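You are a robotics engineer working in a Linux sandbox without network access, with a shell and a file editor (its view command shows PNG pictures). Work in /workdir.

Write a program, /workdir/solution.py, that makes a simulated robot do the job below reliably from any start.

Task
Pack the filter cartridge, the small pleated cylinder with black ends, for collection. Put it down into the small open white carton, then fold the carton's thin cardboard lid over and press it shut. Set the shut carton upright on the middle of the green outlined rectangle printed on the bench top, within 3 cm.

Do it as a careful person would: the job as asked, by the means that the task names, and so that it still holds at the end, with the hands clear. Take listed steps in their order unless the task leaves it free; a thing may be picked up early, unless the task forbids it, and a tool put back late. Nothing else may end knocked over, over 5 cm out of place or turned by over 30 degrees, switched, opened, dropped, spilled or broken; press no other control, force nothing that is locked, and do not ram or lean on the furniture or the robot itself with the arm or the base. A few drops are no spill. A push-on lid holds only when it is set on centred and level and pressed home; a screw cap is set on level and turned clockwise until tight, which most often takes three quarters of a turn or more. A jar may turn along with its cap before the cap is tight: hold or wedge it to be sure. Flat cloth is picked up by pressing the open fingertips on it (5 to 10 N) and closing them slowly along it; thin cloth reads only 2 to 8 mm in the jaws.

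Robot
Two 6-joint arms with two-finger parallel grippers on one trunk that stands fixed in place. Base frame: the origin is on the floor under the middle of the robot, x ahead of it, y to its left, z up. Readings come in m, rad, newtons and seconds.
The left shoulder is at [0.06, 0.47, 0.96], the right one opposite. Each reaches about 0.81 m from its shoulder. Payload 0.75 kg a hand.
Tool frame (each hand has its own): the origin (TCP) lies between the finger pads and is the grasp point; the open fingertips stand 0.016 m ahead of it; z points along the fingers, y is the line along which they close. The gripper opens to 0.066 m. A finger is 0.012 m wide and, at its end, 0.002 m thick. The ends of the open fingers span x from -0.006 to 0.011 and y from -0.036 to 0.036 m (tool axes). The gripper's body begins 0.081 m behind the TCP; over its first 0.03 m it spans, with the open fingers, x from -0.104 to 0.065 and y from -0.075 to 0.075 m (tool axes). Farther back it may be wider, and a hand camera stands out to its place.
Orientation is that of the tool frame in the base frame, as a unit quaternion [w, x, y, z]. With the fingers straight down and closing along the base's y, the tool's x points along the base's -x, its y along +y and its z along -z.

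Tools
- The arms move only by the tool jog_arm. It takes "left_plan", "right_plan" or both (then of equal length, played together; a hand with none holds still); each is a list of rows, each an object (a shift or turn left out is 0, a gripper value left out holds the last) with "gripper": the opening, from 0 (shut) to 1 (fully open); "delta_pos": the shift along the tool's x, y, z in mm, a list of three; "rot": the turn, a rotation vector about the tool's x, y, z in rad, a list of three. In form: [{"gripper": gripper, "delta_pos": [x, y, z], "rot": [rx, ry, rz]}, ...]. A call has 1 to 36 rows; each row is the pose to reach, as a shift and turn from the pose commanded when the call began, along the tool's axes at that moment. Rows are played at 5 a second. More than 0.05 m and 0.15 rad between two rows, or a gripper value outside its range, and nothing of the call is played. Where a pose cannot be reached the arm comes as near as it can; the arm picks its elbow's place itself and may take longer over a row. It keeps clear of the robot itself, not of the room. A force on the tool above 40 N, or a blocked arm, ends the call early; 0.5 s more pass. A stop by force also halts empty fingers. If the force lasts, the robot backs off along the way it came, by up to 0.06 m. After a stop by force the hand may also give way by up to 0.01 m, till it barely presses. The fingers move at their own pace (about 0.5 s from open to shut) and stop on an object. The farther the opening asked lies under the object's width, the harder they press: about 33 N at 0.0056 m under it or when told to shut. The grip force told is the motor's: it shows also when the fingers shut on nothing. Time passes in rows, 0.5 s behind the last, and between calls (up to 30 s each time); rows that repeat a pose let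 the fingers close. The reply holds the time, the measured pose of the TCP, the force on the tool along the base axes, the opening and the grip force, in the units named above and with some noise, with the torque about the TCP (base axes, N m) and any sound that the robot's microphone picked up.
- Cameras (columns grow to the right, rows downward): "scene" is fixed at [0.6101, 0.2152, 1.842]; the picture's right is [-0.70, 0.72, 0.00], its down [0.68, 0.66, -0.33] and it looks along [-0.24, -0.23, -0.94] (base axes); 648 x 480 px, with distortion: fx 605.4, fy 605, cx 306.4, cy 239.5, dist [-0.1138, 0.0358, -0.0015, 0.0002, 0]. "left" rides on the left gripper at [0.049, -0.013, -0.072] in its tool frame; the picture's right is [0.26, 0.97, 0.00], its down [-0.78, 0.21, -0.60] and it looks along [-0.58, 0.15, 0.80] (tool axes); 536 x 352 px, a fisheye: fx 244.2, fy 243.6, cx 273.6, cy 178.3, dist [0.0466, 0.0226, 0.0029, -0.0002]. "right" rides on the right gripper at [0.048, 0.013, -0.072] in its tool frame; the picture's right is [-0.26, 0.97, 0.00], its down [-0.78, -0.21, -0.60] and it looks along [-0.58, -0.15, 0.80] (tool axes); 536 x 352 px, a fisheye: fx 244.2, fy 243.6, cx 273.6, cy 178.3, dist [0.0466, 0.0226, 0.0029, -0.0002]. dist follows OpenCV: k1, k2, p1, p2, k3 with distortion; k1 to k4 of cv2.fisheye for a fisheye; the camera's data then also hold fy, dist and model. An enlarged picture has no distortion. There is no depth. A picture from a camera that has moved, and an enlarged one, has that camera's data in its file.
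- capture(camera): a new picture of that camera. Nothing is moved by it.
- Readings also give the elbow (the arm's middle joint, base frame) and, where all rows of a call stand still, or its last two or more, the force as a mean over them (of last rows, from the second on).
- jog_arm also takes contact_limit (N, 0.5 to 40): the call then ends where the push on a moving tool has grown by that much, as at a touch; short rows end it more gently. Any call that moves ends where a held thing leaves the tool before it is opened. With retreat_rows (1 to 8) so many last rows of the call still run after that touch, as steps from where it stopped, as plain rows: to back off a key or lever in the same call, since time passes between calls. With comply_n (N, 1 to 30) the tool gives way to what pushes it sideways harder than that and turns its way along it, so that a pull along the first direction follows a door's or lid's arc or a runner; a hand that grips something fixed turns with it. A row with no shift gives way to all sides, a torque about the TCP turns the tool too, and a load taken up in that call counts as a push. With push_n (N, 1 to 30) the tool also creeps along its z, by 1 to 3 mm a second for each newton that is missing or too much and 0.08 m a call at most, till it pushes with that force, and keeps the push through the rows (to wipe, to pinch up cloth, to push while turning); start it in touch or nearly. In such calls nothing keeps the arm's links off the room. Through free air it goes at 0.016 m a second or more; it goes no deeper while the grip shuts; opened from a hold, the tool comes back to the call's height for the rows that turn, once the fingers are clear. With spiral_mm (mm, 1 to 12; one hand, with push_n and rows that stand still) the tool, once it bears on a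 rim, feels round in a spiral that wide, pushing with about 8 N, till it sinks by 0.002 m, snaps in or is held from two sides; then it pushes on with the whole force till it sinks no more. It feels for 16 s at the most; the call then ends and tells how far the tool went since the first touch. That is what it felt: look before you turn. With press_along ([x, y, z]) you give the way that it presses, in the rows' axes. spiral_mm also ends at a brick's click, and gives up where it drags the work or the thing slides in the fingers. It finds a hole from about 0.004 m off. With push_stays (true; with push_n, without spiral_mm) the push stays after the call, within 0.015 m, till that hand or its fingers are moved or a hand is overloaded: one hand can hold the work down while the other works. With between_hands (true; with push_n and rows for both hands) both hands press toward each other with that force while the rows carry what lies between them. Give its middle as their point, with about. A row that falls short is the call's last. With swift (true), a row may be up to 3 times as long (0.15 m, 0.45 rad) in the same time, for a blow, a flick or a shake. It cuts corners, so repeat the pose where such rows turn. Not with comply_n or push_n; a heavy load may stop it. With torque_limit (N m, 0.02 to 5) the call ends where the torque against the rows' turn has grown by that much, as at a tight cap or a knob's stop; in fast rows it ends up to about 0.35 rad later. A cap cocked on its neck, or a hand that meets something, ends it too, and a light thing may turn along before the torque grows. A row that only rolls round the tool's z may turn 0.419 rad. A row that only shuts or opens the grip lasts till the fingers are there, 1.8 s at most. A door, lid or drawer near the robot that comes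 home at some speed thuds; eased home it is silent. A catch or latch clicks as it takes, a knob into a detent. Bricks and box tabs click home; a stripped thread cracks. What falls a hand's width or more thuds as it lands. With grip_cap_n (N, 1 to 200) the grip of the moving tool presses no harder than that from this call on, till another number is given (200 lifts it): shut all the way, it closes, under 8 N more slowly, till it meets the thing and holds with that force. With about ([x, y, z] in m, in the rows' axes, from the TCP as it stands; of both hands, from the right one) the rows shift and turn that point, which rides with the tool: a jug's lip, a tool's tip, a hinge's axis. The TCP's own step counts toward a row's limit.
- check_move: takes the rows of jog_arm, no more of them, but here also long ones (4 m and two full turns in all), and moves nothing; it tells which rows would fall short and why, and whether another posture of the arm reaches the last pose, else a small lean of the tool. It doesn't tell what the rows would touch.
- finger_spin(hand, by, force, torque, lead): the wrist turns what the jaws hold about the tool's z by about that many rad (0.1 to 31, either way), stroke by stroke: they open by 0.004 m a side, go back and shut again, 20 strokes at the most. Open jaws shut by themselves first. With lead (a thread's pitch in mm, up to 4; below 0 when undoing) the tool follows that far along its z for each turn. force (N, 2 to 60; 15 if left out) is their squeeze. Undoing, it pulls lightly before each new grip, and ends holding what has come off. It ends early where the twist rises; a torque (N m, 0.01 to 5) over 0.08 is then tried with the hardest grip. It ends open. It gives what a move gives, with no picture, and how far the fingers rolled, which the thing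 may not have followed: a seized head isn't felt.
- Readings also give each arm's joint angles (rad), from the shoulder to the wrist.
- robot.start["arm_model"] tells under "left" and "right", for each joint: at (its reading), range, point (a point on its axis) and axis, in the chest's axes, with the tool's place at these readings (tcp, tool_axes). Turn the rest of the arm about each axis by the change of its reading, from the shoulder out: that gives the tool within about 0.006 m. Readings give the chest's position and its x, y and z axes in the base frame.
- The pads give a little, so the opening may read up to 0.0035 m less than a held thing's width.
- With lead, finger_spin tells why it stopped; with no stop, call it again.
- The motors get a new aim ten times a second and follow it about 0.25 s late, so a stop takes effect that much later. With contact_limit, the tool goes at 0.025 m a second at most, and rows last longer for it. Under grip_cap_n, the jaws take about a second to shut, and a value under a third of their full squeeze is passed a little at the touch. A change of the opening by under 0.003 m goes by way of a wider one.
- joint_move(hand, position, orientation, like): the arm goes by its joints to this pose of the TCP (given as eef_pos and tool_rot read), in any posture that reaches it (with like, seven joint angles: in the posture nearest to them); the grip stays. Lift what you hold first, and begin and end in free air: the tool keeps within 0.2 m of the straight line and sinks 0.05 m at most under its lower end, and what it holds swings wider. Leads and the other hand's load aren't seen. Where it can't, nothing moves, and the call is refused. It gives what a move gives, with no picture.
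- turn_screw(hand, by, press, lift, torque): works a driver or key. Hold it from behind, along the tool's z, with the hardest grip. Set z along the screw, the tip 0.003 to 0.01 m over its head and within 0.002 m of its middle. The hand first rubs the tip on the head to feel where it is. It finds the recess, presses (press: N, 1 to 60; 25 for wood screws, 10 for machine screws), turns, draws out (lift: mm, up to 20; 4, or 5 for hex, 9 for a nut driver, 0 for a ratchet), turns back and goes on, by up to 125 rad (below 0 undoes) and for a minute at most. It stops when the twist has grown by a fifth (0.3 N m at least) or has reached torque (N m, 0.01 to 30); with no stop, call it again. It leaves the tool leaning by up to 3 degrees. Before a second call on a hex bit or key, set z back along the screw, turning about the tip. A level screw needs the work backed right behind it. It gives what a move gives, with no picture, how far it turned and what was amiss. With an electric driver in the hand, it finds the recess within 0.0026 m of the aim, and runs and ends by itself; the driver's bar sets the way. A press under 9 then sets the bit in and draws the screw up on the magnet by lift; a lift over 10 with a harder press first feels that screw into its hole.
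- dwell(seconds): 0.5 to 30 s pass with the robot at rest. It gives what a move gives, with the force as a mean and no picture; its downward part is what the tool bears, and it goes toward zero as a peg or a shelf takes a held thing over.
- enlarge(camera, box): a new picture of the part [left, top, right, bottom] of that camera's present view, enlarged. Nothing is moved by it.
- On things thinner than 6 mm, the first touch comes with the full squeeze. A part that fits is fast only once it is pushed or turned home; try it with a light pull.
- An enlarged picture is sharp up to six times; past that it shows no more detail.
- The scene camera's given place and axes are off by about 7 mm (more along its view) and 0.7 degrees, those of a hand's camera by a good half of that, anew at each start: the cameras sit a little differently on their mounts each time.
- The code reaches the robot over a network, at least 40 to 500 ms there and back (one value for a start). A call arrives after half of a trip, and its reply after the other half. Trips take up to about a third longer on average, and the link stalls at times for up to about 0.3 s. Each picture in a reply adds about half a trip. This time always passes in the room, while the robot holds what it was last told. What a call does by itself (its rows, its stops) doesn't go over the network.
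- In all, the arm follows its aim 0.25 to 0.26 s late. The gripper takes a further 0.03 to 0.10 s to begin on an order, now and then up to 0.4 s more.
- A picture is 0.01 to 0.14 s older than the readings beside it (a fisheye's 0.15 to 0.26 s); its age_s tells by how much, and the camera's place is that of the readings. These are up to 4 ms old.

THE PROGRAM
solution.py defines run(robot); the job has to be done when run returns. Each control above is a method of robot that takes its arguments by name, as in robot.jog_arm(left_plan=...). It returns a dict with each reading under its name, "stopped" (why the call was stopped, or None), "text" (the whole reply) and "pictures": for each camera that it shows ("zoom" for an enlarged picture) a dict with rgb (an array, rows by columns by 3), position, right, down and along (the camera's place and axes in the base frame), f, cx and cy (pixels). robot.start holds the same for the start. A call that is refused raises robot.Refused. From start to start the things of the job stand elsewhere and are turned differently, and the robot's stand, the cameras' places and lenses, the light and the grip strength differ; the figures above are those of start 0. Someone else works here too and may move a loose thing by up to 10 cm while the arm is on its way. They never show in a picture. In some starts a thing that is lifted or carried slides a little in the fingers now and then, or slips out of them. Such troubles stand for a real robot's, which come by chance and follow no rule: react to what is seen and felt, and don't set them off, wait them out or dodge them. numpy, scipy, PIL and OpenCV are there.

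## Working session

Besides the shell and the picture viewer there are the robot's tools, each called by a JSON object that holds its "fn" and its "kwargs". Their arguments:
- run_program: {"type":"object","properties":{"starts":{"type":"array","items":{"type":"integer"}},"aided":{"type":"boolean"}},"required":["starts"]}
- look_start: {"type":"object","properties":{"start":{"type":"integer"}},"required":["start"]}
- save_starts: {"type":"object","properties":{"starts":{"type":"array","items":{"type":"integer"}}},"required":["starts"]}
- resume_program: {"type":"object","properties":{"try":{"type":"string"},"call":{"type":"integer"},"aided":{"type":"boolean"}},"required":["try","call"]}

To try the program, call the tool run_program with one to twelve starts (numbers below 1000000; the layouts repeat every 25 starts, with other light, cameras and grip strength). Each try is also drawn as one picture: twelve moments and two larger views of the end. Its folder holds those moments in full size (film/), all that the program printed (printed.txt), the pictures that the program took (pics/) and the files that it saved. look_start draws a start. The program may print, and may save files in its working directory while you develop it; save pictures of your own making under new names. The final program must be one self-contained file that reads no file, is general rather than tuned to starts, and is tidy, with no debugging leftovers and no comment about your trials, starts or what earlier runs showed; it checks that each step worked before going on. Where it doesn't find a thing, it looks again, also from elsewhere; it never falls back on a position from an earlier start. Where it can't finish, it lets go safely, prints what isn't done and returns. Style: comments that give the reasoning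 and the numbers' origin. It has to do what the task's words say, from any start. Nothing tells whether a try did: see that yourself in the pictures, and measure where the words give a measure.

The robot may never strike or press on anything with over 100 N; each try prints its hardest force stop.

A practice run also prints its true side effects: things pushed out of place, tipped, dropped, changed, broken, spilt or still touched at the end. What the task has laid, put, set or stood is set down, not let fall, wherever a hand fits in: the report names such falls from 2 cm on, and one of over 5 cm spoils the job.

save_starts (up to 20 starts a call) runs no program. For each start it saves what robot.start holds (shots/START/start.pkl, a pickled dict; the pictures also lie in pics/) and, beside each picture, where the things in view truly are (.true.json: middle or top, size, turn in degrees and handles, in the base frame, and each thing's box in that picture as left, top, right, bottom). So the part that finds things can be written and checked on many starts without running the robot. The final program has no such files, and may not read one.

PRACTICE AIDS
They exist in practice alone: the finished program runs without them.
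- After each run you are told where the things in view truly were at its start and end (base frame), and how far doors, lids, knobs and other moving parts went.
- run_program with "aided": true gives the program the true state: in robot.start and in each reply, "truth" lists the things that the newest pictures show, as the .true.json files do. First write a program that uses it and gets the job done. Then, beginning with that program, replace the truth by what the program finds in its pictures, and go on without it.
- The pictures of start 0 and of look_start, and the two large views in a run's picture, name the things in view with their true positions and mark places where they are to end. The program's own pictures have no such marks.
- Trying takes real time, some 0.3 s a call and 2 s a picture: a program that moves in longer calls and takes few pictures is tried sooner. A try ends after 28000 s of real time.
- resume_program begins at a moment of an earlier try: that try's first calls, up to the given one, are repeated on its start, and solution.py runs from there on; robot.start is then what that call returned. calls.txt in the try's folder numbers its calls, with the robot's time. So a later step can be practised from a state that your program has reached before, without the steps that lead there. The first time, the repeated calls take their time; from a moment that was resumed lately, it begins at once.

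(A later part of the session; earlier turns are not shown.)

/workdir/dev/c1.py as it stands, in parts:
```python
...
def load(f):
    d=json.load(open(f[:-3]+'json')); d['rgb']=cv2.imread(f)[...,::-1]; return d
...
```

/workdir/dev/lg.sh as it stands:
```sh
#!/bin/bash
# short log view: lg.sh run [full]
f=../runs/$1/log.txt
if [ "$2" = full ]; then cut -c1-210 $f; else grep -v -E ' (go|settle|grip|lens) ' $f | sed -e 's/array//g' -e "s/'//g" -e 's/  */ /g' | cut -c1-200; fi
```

```bash
cd /workdir/dev && cat > dm2.py <<'E'
import sys,pickle,cv2,numpy as np
ims=[]
for a in sys.argv[1:]:
    r,i=a.split(':'); D=pickle.load(open(f'../runs/{r.replace("_","_start")}/dbg.pkl','rb')); ims+=[D[int(k)] for k in i.split(',')]
cols=min(5,len(ims))
while len(ims)%cols: ims.append(ims[0]*0)
cv2.imwrite('../pics/a.png',np.vstack([np.hstack(ims[i:i+cols]) for i in range(0,len(ims),cols)])[...,::-1])
E
python dm2.py 014_9:32,34,39,17,38 014_12:6,7,8,9,3 014_13:4,11,13,14,17 014_10:2,3,24,27,16; ./lg.sh 014_start9 | grep -E "plan|SURVEY"; ./lg.sh 014_start13 full | sed -n 1,45p | cut -c1-140
```

```text
 3.0 SURVEY carton [359.8 -54.9] -110 130 cart [390.4 182.1] True packed False shut False mark [ 408.5 -212.6] 
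 3.0 plan cartridge 159 24 0.3s None
 3.0 plan carton 60 4 0.0s None
 3.0 plan carton 60 332 0.1s (left, w2, tilt -45, cost 0.2, to, ([420., 320.]), -90, n, 28, h 16)
 57.5 SURVEY carton [413.7 324.1] -91 130 cart [390.4 182. ] True packed False shut False mark [ 408.5 -212.6] 
 57.5 plan cartridge 143 24 1.6s (left, w36, tilt 0, cost 0.0, to, ([413.7, 324.1]), 14, n, 15, h 16)
 57.5 plan carton 79 4 0.0s (left, w2, tilt -30, cost 0.2, to, ([400., 60.]), 75, n, 27, h 16)
100.8 SURVEY carton [400.9 74.4] 66 135 cart [390.4 182.1] True packed False shut False mark [ 408.5 -212.6] 
100.8 plan cartridge 63 24 1.3s (left, w36, tilt -8, cost 0.5, to, ([400.9, 74.4]), -249, n, 29, h 16)
100.8 plan carton 33 1 0.0s (left, w2, tilt 15, cost 0.2, to, ([400., 60.]), 90, n, 7, h 16)
122.0 SURVEY carton [364.7 -13.6] 42 130 cart [390.4 182.2] True packed False shut False mark [ 408.5 -212.6] 
122.0 plan cartridge 154 24 0.3s None
122.0 plan carton 43 4 0.0s (right, w2, tilt 45, cost 0.3, to, ([400., 60.]), 75, n, 9, h 16)
160.9 SURVEY carton [398.4 61.3] 75 130 cart [390.4 182.1] True packed False shut False mark [ 408.5 -212.6] 
160.9 plan cartridge 123 24 1.5s (left, w36, tilt -15, cost 0.6, to, ([398.4, 61.3]), 0, n, 16, h 16)
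207.8 SURVEY carton [397.8 60.1] 76 130 cart [397.4 58.6] True packed True shut False mark [ 408.5 -212.6] 
276.8 SURVEY carton [398.2 62.8] 76 5 cart [398.2 62.8] True packed True shut False mark [ 408.5 -212.6] 
330.5 plan carton 1 24 0.0s (right, w60, tilt 58, cost 1.2, to, ([ 408.5, -212.6]), 60, n, 19, h 16)
347.2 SURVEY carton [ 413.6 -214.6] 60 0 cart [ 413.6 -214.6] True packed True shut True mark [ 408.5 -212.6] 
  3.8 fit_lid 0 130 0.64
  3.8 fit_cart 1 bench True 0.71 1.00
  3.8 SURVEY carton [397.8  59.4] -22 130 cart [438.7 151.2] True packed False shut False mark [ 448.7 -162. ] 
  3.8 plan cartridge 24 24 0.2s ('left', 'w36', 'tilt -15', 'cost 0.5', 'to', array([397.8,  59.4]), '-7', 'n', 26, 'h 16')
  3.8 >> Putting the cartridge in with the left hand.
 17.0 lens left 0.52 [-0.6  0.5 -1.8]
 17.0 aim 2 left cartridge True 0.73 d [ 20.2   4.2 -10.7] shift [-21.1   4.6   8.8] twist [-3.2 -0.3  0. ]
 19.9 go left at [ 439.5  154.4 1008.9] err [-0.   0.3 -1.3] F [ 6 -3  8] op 66.0 
 19.9 settle left at [ 439.5  154.4 1008.9] err [-0.   0.3 -1.3] F [ 6 -3  8] op 66.0 
 21.0 lens left 0.60 [-1.3  0.3 -1.9]
 21.0 aim 3 left cartridge True 0.71 d [-0.9  0.6  1.9] shift [-19.5   4.5   6.9] twist [-3.8  0.4  0. ]
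 24.2 go left at [439.4 154.4 968.9] err [-0.1  0.4 -3.4] F [ 19 -12   3] op 66.0 
 26.0 grip left at [439.2 154.4 968.7] err [-0.3  0.4 -3.6] F [ 7 -5  0] op 32.6 
 36.6 go left at [ 399.7   61.7 1046.5] err [ 1.1 -0.8 -2.2] F [-22  21 -13] op 32.6 
 39.1 settle left at [ 397.6   63.3 1048.8] err [-1.   0.8  0.1] F [ 17 -16  10] op 32.6 
 40.2 in_hand 4 0.60 [-2.5  1.6 -0. ] [-2.4 -6.4 -0.6]
 40.2 aim 5 left carton True 0.71 d [ 3.1 -2.1  1.8] shift [-23.    2.6   5.2] twist [-1.8  0.2  0.3]
 42.0 go left at [ 398.9   59.5 1037.2] err [-0.3 -0.1 -7.1] F [ 18 -18   7] op 32.6 
 44.5 settle left at [ 399.6   59.7 1044.3] err [0.4 0.1 0. ] F [ 23 -24  10] op 32.6 
 45.6 in_hand 6 0.62 [-2.5  1.1  0. ] [-2.4 -6.4 -0.6]
 45.6 aim 7 left carton True 0.59 d [-1.9  1.9 -1.3] shift [-20.6   3.2   6.5] twist [-3.1  0.5  0.2]
 47.4 go left at [ 399.3   60.1 1046.4] err [0.5 0.2 2.1] F [-21  20 -12] op 32.6 
 50.4 go left at [399.1  60.6 971.3] err [ 0.3  0.7 -2. ] F [ 22 -22   7] op 32.6 
 51.7 grip left at [399.1  60.6 971.6] err [ 0.3  0.7 -1.7] F [ 14 -13   2] op 43.5 
 53.9 go left at [ 399.6   59.7 1034.1] err [ 0.8 -0.2  0.8] F [-22  24 -12] op 44.5 
 59.2 grip left at [ 276.1  474.8 1169.1] err [-3.3  1.6  2.6] F [ 9 -1  8] op 65.6 
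 59.2 fit_lid 8 130 0.61
 59.2 fit_cart 9 inside True 0.65 0.00
 59.2 SURVEY carton [399.2  59.2] -22 130 cart [397.7  56.4] True packed True shut False mark [ 448.7 -162. ] 
 59.2 plan carton 19 135 0.1s ('left', 'w2', 'tilt -15', 'cost 0.2', 'to', array([440.,  80.]), '15', 'n', 8, 'h 16')
 59.2 >> Moving the carton with the left hand.
 66.3 aim 10 left carton True 0.71 d [ 1.1  7.3 -4.7] shift [-21.9  -2.4  10.8] twist [-0.6  0.   0.2]
 69.0 grip left at [ 373.   100.3 1099.7] err [ 1.9 -3.7 -0.8] F [-17  17 -12] op 24.5 
 70.8 go left at [ 361.5   80.3 1018.8] err [ 1.4  0.6 -2.7] F [ 4 -2  8] op 24.5 
 70.8 settle left at [ 361.5   80.3 1018.8] err [ 1.4  0.6 -2.7] F [ 4 -2  8] op 24.5 
 71.9 aim 11 left carton True 0.47 d [-0.2 -3.3 -0.7] shift [-20.2   0.6  12.2] twist [-0.9  1.3  1.4]
 74.3 go left at [361.1  80.2 986.7] err [ 1.   0.5 -2.7] F [ 3 -1  5] op 24.5 
 75.8 grip left at [361.   80.1 985.9] err [ 0.9  0.4 -3.5] F [-3  4  3] op 2.0 
 78.4 go left at [398.1  73.9 999.4] err [ 1.1  0.4 -2.5] F [-16  15  -6] op 2.0 
 78.4 settle left at [398.1  73.9 999.4] err [ 1.1  0.4 -2.5] F [-16  15  -6] op 2.0 
 80.0 go left at [399.2  72.6 991. ] err [ 2.2 -0.9  9.1] F [ 10 -10  20] op 2.0 
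 81.2 grip left at [398.2  74.1 979.5] err [ 1.2  0.6 -2.4] F [ 3 -3  7] op 23.8 
 82.8 go left at [ 397.9   73.4 1008.3] err [ 0.9 -0.1 -5.6] F [ -2   2 -10] op 23.8 
 88.6 grip left at [ 276.2  471.7 1175. ] err [-3.6  1.1  2.8] F [11 -2 11] op 66.0 
 88.6 fit_lid 12 130 0.73
```

View /workdir/pics/a.png

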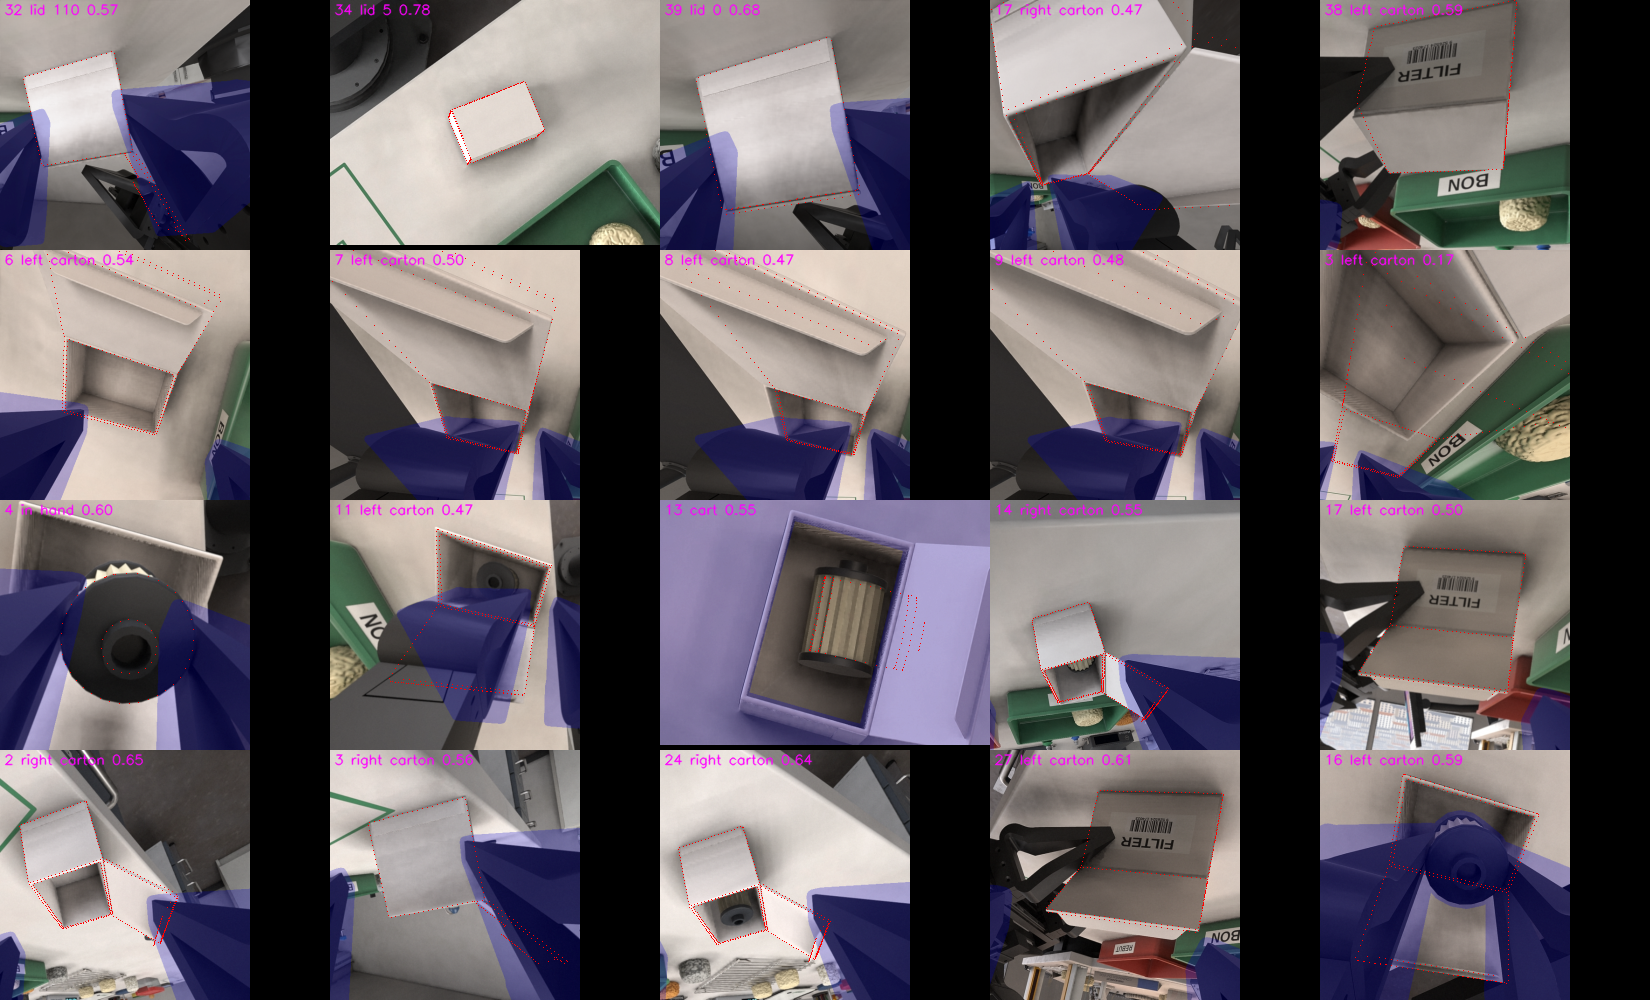

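```bash
cd /workdir/dev && wc -l p*.py && cat p1_base.py p2_vision.py
```

```text
  275 p1_base.py
  302 p2_vision.py
  243 p3_scene.py
  187 p4_arm.py
  254 p5_plan.py
  354 p6_task.py
   80 p9_debug.py
 1695 total
"""Pack the filter cartridge, shut the carton and set it on the green rectangle.

The program works in rounds.  Each round parks the hands, finds carton and
cartridge in the scene camera and does the next step that is still missing, so a
thing that was moved or has slipped is simply met again in the next round:

  1. draw the open carton, by one wall, to a spot that both arms can reach;
  2. stand the cartridge in it;
  3. clamp the carton with the right hand (its crease is stiffer than its hold
     on the bench), fold the lid over and press it shut with the left;
  4. set it down on the middle of the rectangle.

The scene camera is off by a centimetre or two and the arm readings by some
degrees, so every grasp is aimed with the hand's own camera.  Lengths are in
metres; poses are 4x4 matrices in the base frame.
"""
from contextlib import suppress
from functools import lru_cache

import cv2
import numpy as np
from scipy.spatial.transform import Rotation

# ------------------------------------------------------------------ the things
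# Sizes were measured on the parts themselves.
BENCH_Z = 0.93
MARK_SIZE = (0.213, 0.164)                      # outer border of the printed line
WORK_X, WORK_Y = (0.2, 0.68), (-0.44, 0.44)     # the stretch that the arms can reach
# Carton frame: origin under its middle, x along it, y toward the hinge.
BOX_X, BOX_Y, BOX_H = 0.045, 0.030, 0.061       # half length, half width, height
WALL, FLOOR = 0.0022, 0.004
LID_LEN, TAB_AT, TAB_DEEP = 0.060, 0.0575, 0.0105
# Cartridge frame: origin in the middle of its body, z toward the spigot.
CART_R, CART_HALF, CAP = 0.018, 0.0225, 0.004
SPIGOT_R, SPIGOT_H = 0.007, 0.006

# ------------------------------------------------------------------- the robot
HANDS = ("left", "right")
MAX_OPENING = 0.066
TIP = 0.016                                     # fingertips ahead of the TCP
# Link vectors, from robot.start["arm_model"]; the left arm mirrors the right.
SHOULDER = {"left": np.array([0.06, 0.47, 0.96]), "right": np.array([0.06, -0.47, 0.96])}
MIRROR = {"left": np.array([-1.0, 1, 1, -1, 1, -1]), "right": np.ones(6)}
UPPER_ARM, FOREARM, WRIST_TO_TCP = np.array([0.05955, 0.0, 0.3]), 0.3, 0.1998
MAX_SPAN = 0.585                                # shoulder to wrist; 0.02 is left for aiming
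JOINT_LOW = np.array([-3.054, -1.815, 0.035, -3.054, -1.833, -3.054])
JOINT_HIGH = np.array([3.054, 1.222, 3.107, 3.054, 2.199, 3.054])

UP = np.array([0.0, 0.0, 1.0])
rad = np.radians


class Retry(Exception):
    """A step did not work out; the next round looks again and goes on from there."""


# -------------------------------------------------------------------- geometry
def rot_x(a):
    c, s = np.cos(a), np.sin(a)
    return np.array([[1, 0, 0], [0, c, -s], [0, s, c]])


def rot_y(a):
    c, s = np.cos(a), np.sin(a)
    return np.array([[c, 0, s], [0, 1, 0], [-s, 0, c]])


def rot_z(a):
    c, s = np.cos(a), np.sin(a)
    return np.array([[c, -s, 0], [s, c, 0], [0, 0, 1]])


def rot_of(vector):
    return cv2.Rodrigues(np.asarray(vector, float))[0]


def vector_of(rotation):
    return Rotation.from_matrix(rotation).as_rotvec()


def pose(rotation, position):
    T = np.eye(4)
    T[:3, :3], T[:3, 3] = rotation, position
    return T


def inverse(T):
    return pose(T[:3, :3].T, -T[:3, :3].T @ T[:3, 3])


def apply(T, points):
    return np.asarray(points) @ T[:3, :3].T + T[:3, 3]


def shifted(T, shift):
    return pose(T[:3, :3], T[:3, 3] + shift)


def blend(A, B, share):
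    turn = share * vector_of(A[:3, :3].T @ B[:3, :3])
    return pose(A[:3, :3] @ rot_of(turn), A[:3, 3] + share * (B[:3, 3] - A[:3, 3]))


def between(poses, step, turn):
    """A chain of poses filled in with steps of at most this shift and turn, less the first."""
    chain = []
    for A, B in zip(poses[:-1], poses[1:]):
        distance, angle = gap(A, B)
        count = max(1, int(np.ceil(max(distance / step, angle / turn))))
        chain += [blend(A, B, (i + 1) / count) for i in range(count)]
    return np.array(chain)


def gap(A, B):
    """Distance and angle between two poses."""
    cosine = (np.trace(A[:3, :3].T @ B[:3, :3]) - 1) / 2
    return np.linalg.norm(A[:3, 3] - B[:3, 3]), np.arccos(np.clip(cosine, -1, 1))


def wrap(angle):
    return (angle + np.pi) % (2 * np.pi) - np.pi


def bearing(vector):
    return np.arctan2(vector[1], vector[0])


def unit(vector):
    return vector / (np.linalg.norm(vector, axis=-1, keepdims=True) + 1e-12)


def lean(T):
    """Angle between a thing's own z and the vertical."""
    return np.arccos(np.clip(T[2, 2], -1, 1))


def carton_at(xy, yaw):
    return pose(rot_z(yaw), [xy[0], xy[1], BENCH_Z])


def standing_at(xy, floor=BENCH_Z):
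    return pose(np.eye(3), [xy[0], xy[1], floor + CART_HALF])


def lying_at(xy, spigot_bearing, floor=BENCH_Z):
    return pose(rot_z(spigot_bearing) @ rot_y(np.pi / 2), [xy[0], xy[1], floor + CART_R])


def tool_axes(heading, tilt):
    """Fingers down, then tilted to point toward heading; the camera trails behind."""
    return rot_z(heading) @ rot_y(np.pi - tilt)


def tips_at(axes, point):
    """The tool pose that has the middle of the fingertips at this point."""
    return pose(axes, np.asarray(point) - TIP * axes[:, 2])


def ring(radius, z, count=16):
    angles = np.linspace(0, 2 * np.pi, count, endpoint=False)
    return np.c_[radius * np.cos(angles), radius * np.sin(angles), np.full(count, z)]


def box_points(low, high, spacing=1.0):
    """A lattice that fills a box; with the default spacing, just its corners."""
    axes = [np.linspace(a, b, int(np.ceil((b - a) / spacing)) + 1) for a, b in zip(low, high)]
    return np.stack(np.meshgrid(*axes), -1).reshape(-1, 3)


def box_distance(points, low, high):
    return np.maximum(low - points, points - high).max(axis=-1)


# ---------------------------------------------------------------------- shapes
def lid_frame(lid):
    """The lid, open by so many degrees: origin on the hinge, -y to the free edge, z outward."""
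    return pose(rot_x(-rad(lid)), [0, BOX_Y + 0.0005, BOX_H + 0.001])


def carton_boxes(lid):
    """Floor, walls, lid and tab as (pose in the carton frame, half sizes)."""
    level, w, h = np.eye(3), WALL / 2, BOX_H / 2
    boxes = [(pose(level, [0, 0, FLOOR / 2]), (BOX_X, BOX_Y, FLOOR / 2))]
    for side in (-1, 1):
        boxes.append((pose(level, [side * (BOX_X - w), 0, h]), (w, BOX_Y, h)))
        boxes.append((pose(level, [0, side * (BOX_Y - w), h]), (BOX_X, w, h)))
    if lid is not None:
        hinge = lid_frame(lid)
        boxes.append((hinge @ pose(level, [0, -LID_LEN / 2, 0]), (BOX_X, LID_LEN / 2, 0.001)))
        boxes.append((hinge @ pose(level, [0, -TAB_AT, -TAB_DEEP / 2]), (0.036, 0.0007, TAB_DEEP / 2)))
    return [(frame, np.array(half)) for frame, half in boxes]


# A finger is a wedge.  Its cross-sections in the tool frame: z, x from, x to, thickness.
FINGER = np.array([(-0.081, -0.02, 0.022, 0.021), (-0.056, -0.029, 0.031, 0.021),
                   (-0.039, -0.024, 0.028, 0.021), (-0.004, -0.009, 0.014, 0.011),
                   (TIP, -0.002, 0.009, 0.003)])
# The rest of the hand, as boxes in the tool frame: finger rail, wrist, the bracket
# that stands out along -x and the hand camera on its stalk along +x.
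HAND_BOXES = np.array([[(-0.025, -0.075, -0.111), (0.025, 0.075, -0.081)],
                       [(-0.035, -0.035, -0.22), (0.035, 0.035, -0.111)],
                       [(-0.104, -0.028, -0.14), (-0.035, 0.028, -0.085)],
                       [(0.03, -0.026, -0.1), (0.067, 0.026, -0.068)]])
BODY_POINTS = np.vstack([box_points(low, high, 0.03) for low, high in HAND_BOXES])


def finger_corners(side, opening, sections=FINGER):
    return np.array([[x, side * (opening / 2 + y), z]
                     for z, x0, x1, thick in sections for x in (x0, x1) for y in (0, thick)])


def hand_points(opening):
    return np.vstack([BODY_POINTS, finger_corners(-1, opening), finger_corners(1, opening)])


def distance_to_hand(points, opening):
    """How far points, given in the tool frame, are from the hand; below 0 inside it."""
    x, y, z = np.moveaxis(points, -1, 0)
    x0, x1, thick = (np.interp(z, FINGER[:, 0], column) for column in FINGER.T[1:])
    y = np.abs(y) - opening / 2
    fingers = np.max([x0 - x, x - x1, -y, y - thick, z - TIP, FINGER[0, 0] - z], axis=0)
    return np.min([fingers] + [box_distance(points, *box) for box in HAND_BOXES], axis=0)


# ------------------------------------------------------------------ kinematics
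def forward(hand, q):
    waist = rot_z(q[0])
    forearm = waist @ rot_y(q[1] + q[2])
    axes = forearm @ rot_z(q[3]) @ rot_y(q[4]) @ rot_z(q[5])
    return pose(axes, SHOULDER[hand] + waist @ rot_y(q[1]) @ UPPER_ARM
                + FOREARM * forearm[:, 2] + WRIST_TO_TCP * axes[:, 2])


def wrist_of(hand, T):
    return T[..., :3, 3] - WRIST_TO_TCP * T[..., :3, 2] - SHOULDER[hand]


def joints_for(hand, T):
    """Joint angles for one pose or many, elbow up; beyond its reach the arm is stretched."""
    x, y, z = np.moveaxis(wrist_of(hand, T), -1, 0)
    upper, crook = np.linalg.norm(UPPER_ARM), np.arctan2(UPPER_ARM[0], UPPER_ARM[2])
    span = np.clip(np.sqrt(x * x + y * y + z * z), 0.1, upper + FOREARM - 0.002)
    waist = np.arctan2(y, x)
    rise = np.arctan2(np.hypot(x, y), z) - np.arccos((upper ** 2 + span ** 2 - FOREARM ** 2) / (2 * upper * span))
    bend = np.arccos((span ** 2 - upper ** 2 - FOREARM ** 2) / (2 * upper * FOREARM))
    back = Rotation.from_euler("ZY", np.stack([waist, rise + bend], -1).reshape(-1, 2)).inv().as_matrix()
    rest = back.reshape(T[..., :3, :3].shape) @ T[..., :3, :3]
    return np.stack([waist, rise - crook, bend + crook, np.arctan2(rest[..., 1, 2], rest[..., 0, 2]),
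                     np.arccos(np.clip(rest[..., 2, 2], -1, 1)),
                     np.arctan2(rest[..., 2, 1], -rest[..., 2, 0])], -1)


def strain(hand, T):
    """0 for poses that suit the arm, more near its limits, infinite beyond them.

    The limits: a nearly straight arm, a nearly straight wrist and the joints' ends."""
    q = joints_for(hand, T)
    room = np.stack([(MAX_SPAN - np.linalg.norm(wrist_of(hand, T), axis=-1)) / 0.04,
                     (q[..., 4] - 0.22) / 0.25,
                     (np.minimum(q - JOINT_LOW, JOINT_HIGH - q).min(axis=-1) - 0.1) / 0.3])
    return np.where(room.min(axis=0) < 0, np.inf, np.sum(np.maximum(1 - room, 0) ** 2, axis=0))


def drawn_in(hand, T):
    """The pose, moved level toward the shoulder as far as it takes to be in easy reach."""
    wrist = wrist_of(hand, T)
    excess = np.hypot(*wrist[:2]) - np.sqrt(max((MAX_SPAN - 0.005) ** 2 - wrist[2] ** 2, 0.01))
    return shifted(T, -max(excess, 0) * unit(wrist * [1, 1, 0]))


def raised(q):
    """The arm swung up about its shoulder, which lifts the hand by some 0.12 m."""
    return q - [0, 0.22, 0, 0, 0, 0]


# -------------------------------------------------------------------- pictures
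def bench_grid(cell):
    x, y = np.meshgrid(np.arange(*WORK_X, cell), np.arange(*WORK_Y, cell), indexing="ij")
    return np.dstack([x, y, np.full(x.shape, BENCH_Z)])


class Picture:
    """A picture with its camera model.  correction moves the camera's given place."""

    def __init__(self, data, correction=np.eye(4)):
        self.rgb = data["rgb"].astype(np.float32)
        self.focal = np.array([data["f"], data.get("fy", data["f"])])
        self.centre = np.array([data["cx"], data["cy"]])
        self.model, self.dist = data.get("model"), data.get("dist")
        u, _, v = np.linalg.svd(np.array([data["right"], data["down"], data["along"]]).T)
        self.axes, self.eye = correction[:3, :3] @ u @ v, apply(correction, data["position"])
        self.size = np.array(self.rgb.shape[1::-1])
        self.blocked = np.zeros(self.rgb.shape[:2], np.uint8)
        self.edges = edge_map(self.rgb)
        # Colours are judged against the bench's, so light and colour cast drop out.
        shade = self.rgb / self.bench_colour()
        self.level = shade.mean(axis=2)
        self.tint = np.ptp(shade, axis=2) / (self.level + 0.1)

    def bench_colour(self):
        pixels = self.project(bench_grid(0.005))
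        shown = self.shows(pixels)
        colours = self.sample(self.rgb, pixels)[shown] if shown.sum() > 50 else self.rgb.reshape(-1, 3)
        grey = colours.mean(axis=1)
        return np.median(colours[grey >= np.percentile(grey, 65)], axis=0) + 1

    def project(self, points):
        p = (np.asarray(points, float) - self.eye) @ self.axes
        if self.model == "fisheye":
            off_axis = np.hypot(p[..., 0], p[..., 1]) + 1e-12
            angle = np.arctan2(off_axis, p[..., 2])
            bent = angle * np.polyval([*self.dist[::-1], 1], angle ** 2)
            flat = p[..., :2] * (bent / off_axis)[..., None]
        else:
            flat = p[..., :2] / np.maximum(p[..., 2:], 1e-3)
            if self.model == "radial":
                k1, k2, p1, p2, k3 = self.dist
                x, y = flat[..., 0], flat[..., 1]
                r2 = x * x + y * y
                gain = np.polyval([k3, k2, k1, 1], np.minimum(r2, 1.0))
                flat = np.stack([x * gain + 2 * p1 * x * y + p2 * (r2 + 2 * x * x),
                                 y * gain + 2 * p2 * x * y + p1 * (r2 + 2 * y * y)], -1)
        return flat * self.focal + self.centre

    def sample(self, image, pixels):
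        """Bilinear look-up of an (n, m, 2) array of pixels; zero outside the picture."""
        return cv2.remap(image, np.clip(pixels, -9, 9999).astype(np.float32), None, cv2.INTER_LINEAR)

    def shows(self, pixels):
        """Which pixels lie in the picture and are not behind a hand."""
        inside = np.all((pixels > 1) & (pixels < self.size - 2), axis=-1)
        column, row = np.moveaxis(np.clip(pixels, 0, self.size - 1).astype(int), -1, 0)
        return inside & (self.blocked[row, column] == 0)

    def block(self, corners, margin):
        """Leave out what a convex body hides, with a margin in pixels."""
        corners = corners[(corners - self.eye) @ self.axes[:, 2] > 0.005]
        if len(corners) >= 3:
            hull = cv2.convexHull(np.clip(self.project(corners), -9000, 9000).astype(np.int32))
            cv2.fillConvexPoly(self.blocked, hull, 1)
            cv2.polylines(self.blocked, [hull], True, 1, 2 * int(margin) + 1)
            self.edges[self.blocked > 0] = 0

    def read(self, image, points):
        """An image's values at those of the points that are in view."""
        pixels = self.project(points)
        return self.sample(image, pixels[None])[0][self.shows(pixels)]

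    def keep_only(self, corners):
        """Leave out all but what shows through this convex window."""
        window = np.zeros_like(self.blocked)
        cv2.fillConvexPoly(window, cv2.convexHull(self.project(corners).astype(np.int32)), 1)
        self.blocked[window == 0] = 1
        self.edges[window == 0] = 0

    def pixel_size(self, point):
        return np.linalg.norm(np.asarray(point) - self.eye) / self.focal[0]


class View:
    """What one camera shows at present: the whole picture, and enlargements on request.

    in_front lists the corners of convex bodies that are known to hide part of it."""

    def __init__(self, robot, camera, correction=np.eye(4), in_front=()):
        self.robot, self.camera, self.correction, self.in_front = robot, camera, correction, list(in_front)
        self.data = robot.capture(camera=camera)["pictures"][camera]
        self.whole = self.prepared(self.data)

    def prepared(self, data):
        picture = Picture(data, self.correction)
        for corners in self.in_front:
            picture.block(corners, 0.002 / picture.pixel_size(corners.mean(axis=0)))
        return picture

    def close_up(self, points, margin):
        """Enlarged, and exposed afresh, around these points with a margin in metres."""
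        pixels = self.whole.project(points)
        margin = margin / self.whole.pixel_size(points.mean(axis=0))
        low = np.clip(pixels.min(axis=0) - margin, 0, self.whole.size - 40)
        high = np.clip(pixels.max(axis=0) + margin, low + 40, self.whole.size)
        reply = self.robot.enlarge(camera=self.camera, box=[int(v) for v in (*low, *high)])
        return self.prepared(reply["pictures"]["zoom"])


def edge_map(rgb):
    """Edges as doubled-angle vectors of length 0 to 1.

    White card on a white bench differs by a few grey levels only, so each edge is
    scaled by its own surroundings: a faint sharp edge counts about as much as a
    bold one, a soft shadow does not."""
    smooth = cv2.GaussianBlur(rgb, (0, 0), 0.9)
    gx = cv2.Sobel(smooth, cv2.CV_32F, 1, 0, scale=0.125)
    gy = cv2.Sobel(smooth, cv2.CV_32F, 0, 1, scale=0.125)
    xx, yy, xy = (gx * gx).mean(2), (gy * gy).mean(2), (gx * gy).mean(2)
    strength = np.sqrt(xx + yy)
    around = cv2.GaussianBlur(strength, (0, 0), 3.0)
    peak = cv2.dilate(strength, np.ones((5, 5), np.uint8))
    grain = 1.5 * np.percentile(strength, 40) + 0.2
    weight = np.maximum(strength - 0.6 * around, 0) / (np.maximum(peak - 0.6 * around, 0) + grain)
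    return np.dstack([xx - yy, 2 * xy]) * (weight / (xx + yy + 1e-6))[..., None]


# ------------------------------------------------- outlines and how they are fitted
def along_lines(lines, spacing):
    points, tangents = [], []
    for a, b in np.asarray(lines, float):
        count = max(2, int(np.linalg.norm(b - a) / spacing))
        points.append(a + np.outer((np.arange(count) + 0.5) / count, b - a))
        tangents.append(np.tile(unit(b - a), (count, 1)))
    return np.vstack(points), np.vstack(tangents)


def rectangle(x, y, z):
    corners = [(x, y, z), (-x, y, z), (-x, -y, z), (x, -y, z)]
    return [(corners[i - 1], corners[i]) for i in range(4)]


def hidden_by(boxes, points, eye):
    """Which points lie behind one of the boxes, seen from the eye."""
    hidden = np.zeros(len(points), bool)
    for frame, half in boxes:
        back = inverse(frame)
        start = apply(back, points)
        way = apply(back, eye) - start + 1e-12
        half = half - 0.0002
        t0, t1 = (-half - start) / way, (half - start) / way
        hidden |= np.maximum(np.minimum(t0, t1).max(1), 0) < np.minimum(np.maximum(t0, t1).min(1), 1)
    return hidden


@lru_cache(maxsize=None)
def carton_outline(lid):
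    """The carton's edges as a function of the eye's place in its frame; lid None: body only."""
    lines = rectangle(BOX_X, BOX_Y, BOX_H) + rectangle(BOX_X - WALL, BOX_Y - WALL, BOX_H)
    lines += rectangle(BOX_X, BOX_Y, 0)
    lines += [(corner, (*corner[:2], BOX_H)) for corner, _ in rectangle(BOX_X, BOX_Y, 0)]
    if lid is not None:
        card = [(-BOX_X, 0, 0), (-BOX_X, -LID_LEN, 0), (BOX_X, -LID_LEN, 0), (BOX_X, 0, 0)]
        tab = [(-0.04, -TAB_AT, -0.001), (-0.033, -TAB_AT, -TAB_DEEP),
               (0.033, -TAB_AT, -TAB_DEEP), (0.04, -TAB_AT, -0.001)]
        for chain in (np.add(card, 0.001 * UP), np.add(card, -0.001 * UP), tab):
            chain = apply(lid_frame(lid), chain)
            lines += list(zip(chain[:-1], chain[1:]))
    points, tangents = along_lines(lines, 0.003)
    boxes = carton_boxes(lid)

    def outline(eye):
        seen = ~hidden_by(boxes, points, eye)
        return points[seen], tangents[seen]
    return outline


def cartridge_outline(eye):
    """The rims of both black caps and of the spigot that face the eye."""
    outward = ring(1, 0, 40)
    around = np.cross(UP, outward)
    points, tangents = [], []
    for radius, z, faces in ((CART_R, CART_HALF, 1), (CART_R, CART_HALF - CAP, 0),
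                             (CART_R, CAP - CART_HALF, 0), (CART_R, -CART_HALF, -1),
                             (SPIGOT_R, CART_HALF + SPIGOT_H, 1)):
        rim = radius * outward + z * UP
        seen = (np.sum((eye - rim) * outward, axis=1) > 0) | (faces * (eye[2] - z) > 0)
        if radius < CART_R:
            seen &= (np.arange(len(rim)) % 2 == 0) & (eye[2] > -0.3 * np.hypot(*eye[:2]))
        points.append(rim[seen])
        tangents.append(around[seen])
    spread = np.arccos(min(1.0, CART_R / np.hypot(*eye[:2])))
    if spread > 0.3:                              # the two flanks, where they show
        sides = [CART_R * rot_z(bearing(eye) + s * spread)[:, 0] for s in (-1, 1)]
        flanks = along_lines([(s - CART_HALF * UP, s + CART_HALF * UP) for s in sides], 0.005)
        points.append(flanks[0])
        tangents.append(flanks[1])
    return np.vstack(points), np.vstack(tangents)


def mark_outline(eye):
    """Outer and inner border of the printed line, which is 4 mm wide."""
    x, y = np.array(MARK_SIZE) / 2
    return along_lines(rectangle(x, y, 0) + rectangle(x - 0.004, y - 0.004, 0), 0.006)


def fingers_outline(eye):
    """The wide-open fingers as their camera sees them: three edges of the tip, three of the window."""
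    lines = np.array([[(-0.0004, 0.0328, TIP), (-0.0147, 0.0367, -0.024)],
                      [(-0.0004, 0.0328, TIP), (0.009, 0.0328, TIP)],
                      [(0.009, 0.0359, TIP), (0.013, 0.0443, -0.004)],
                      [(0.0029, 0.0349, -0.0018), (-0.0159, 0.0398, -0.0557)],
                      [(0.0029, 0.0349, -0.0018), (0.0119, 0.0387, -0.0443)],
                      [(-0.0159, 0.0398, -0.0557), (0.0196, 0.0405, -0.0555)]])
    return along_lines([*lines, *(lines * [1, -1, 1])], 0.002)


def place_outline(picture, outline, T):
    """An outline's points in the base frame, their pixels, normals and weights."""
    points, tangents = outline(apply(inverse(T), picture.eye))
    points, tangents = apply(T, points), tangents @ T[:3, :3].T
    pixels = picture.project(points)
    along = unit(picture.project(points + 1e-4 * tangents) - pixels)
    # An edge seen end-on is short in the picture and counts for less.
    weights = np.linalg.norm(np.cross(unit(points - picture.eye), tangents), axis=1)
    return points, pixels, along[:, ::-1] * [1, -1], weights


def response(picture, edges, pixels, normals):
    """How strongly an edge with these (n) normals shows at these (n, m) pixels."""
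    found = picture.sample(edges, pixels)
    x, y = normals[:, :1], normals[:, 1:]
    return found[..., 0] * (x * x - y * y) + found[..., 1] * 2 * x * y


def match(picture, outline, T):
    """The share of the outline that lies on edges, 0 to 1."""
    _, pixels, normals, weights = place_outline(picture, outline, T)
    if not len(pixels):
        return 0.0
    taps = pixels[:, None] + normals[:, None] * np.array([-0.8, 0, 0.8])[:, None]
    found = response(picture, picture.edges, taps, normals).max(1)
    shown = weights * picture.shows(pixels)
    # Too little in view is no match: at least half of the outline is counted.
    return float(found @ shown / max(shown.sum(), 0.5 * weights.sum()))


def refine(picture, outline, T, shift_sd, turn_sd, expected=None):
    """Pull an outline onto the edges within 0.003 m, ever more narrowly.

    shift_sd and turn_sd tell how far it may stray from the expected pose, along the base axes."""
    start = T if expected is None else expected
    prior = 1 / np.concatenate([np.broadcast_to(shift_sd, 3), np.broadcast_to(turn_sd, 3)]) ** 2
    taps = np.linspace(-2.5, 2.5, 21)
    for width in np.geomspace(max(1.5, 0.003 / picture.pixel_size(T[:3, 3])), 1.0, 9):
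        points, pixels, normals, weights = place_outline(picture, outline, T)
        if len(points) < 6:
            break
        across = pixels[:, None] + normals[:, None] * (width * taps)[:, None]
        pull = np.maximum(response(picture, picture.edges, across, normals), 0) ** 2 * np.exp(-taps ** 2 / 2)
        offset = width * (pull @ taps) / (pull.sum(1) + 1e-6)
        weights = weights * np.sqrt(pull.max(1)) * picture.shows(pixels) / (4 * width ** 2)
        slope = np.stack([np.sum((picture.project(points + 1e-5 * axis) - pixels) * normals, 1)
                          for axis in np.eye(3)], 1) / 1e-5
        jacobian = np.c_[slope, np.cross(points - T[:3, 3], slope)]
        strayed = np.r_[T[:3, 3] - start[:3, 3], vector_of(T[:3, :3] @ start[:3, :3].T)]
        step = np.linalg.solve(jacobian.T * weights @ jacobian + np.diag(prior),
                               1.3 * jacobian.T @ (weights * offset) - prior * strayed)
        T = pose(rot_of(step[3:]) @ T[:3, :3], T[:3, 3] + step[:3])
    return T


def search(picture, outline, T, span, turns, count=8, step=0.003):
    """The best few distinct poses on a grid of shifts (+-span) and turns around T."""
    axes = [np.arange(-int(s / step), int(s / step) + 1) * step for s in span]
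    shifts = np.stack(np.meshgrid(*axes), -1).reshape(-1, 3)
    edges = cv2.GaussianBlur(picture.edges, (0, 0), max(0.7, 0.45 * step / picture.pixel_size(T[:3, 3])))
    scores, turned = [], [pose(rot_of(turn) @ T[:3, :3], T[:3, 3]) for turn in turns]
    for U in turned:
        points, _, normals, weights = place_outline(picture, outline, U)
        every = slice(0, None, 1 + len(points) // 130)
        pixels = picture.project(points[every, None] + shifts)
        scores.append(weights[every] @ response(picture, edges, pixels, normals[every])
                      / (weights[every].sum() + 1e-6))
    scores, found = np.array(scores), []
    for _ in range(count):
        turn, shift = np.unravel_index(scores.argmax(), scores.shape)
        found.append(shifted(turned[turn], shifts[shift]))
        scores[:, np.linalg.norm(shifts - shifts[shift], axis=1) < 1.6 * step] = -1
    return found


def best_fit(picture, outline, guesses, shift_sd, turn_sd, expected=None):
    """Refine each guess; the best as (match, pose).  Far from an expected pose it has to match better."""
    def merit(fit):
        strayed = 0 if expected is None else (fit[1] - expected)[:3, 3] / shift_sd
        return fit[0] - 0.012 * np.sum(np.square(strayed))
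    fits = [refine(picture, outline, T, shift_sd, turn_sd, expected) for T in guesses]
    return max(((match(picture, outline, T), T) for T in fits), key=merit)
```

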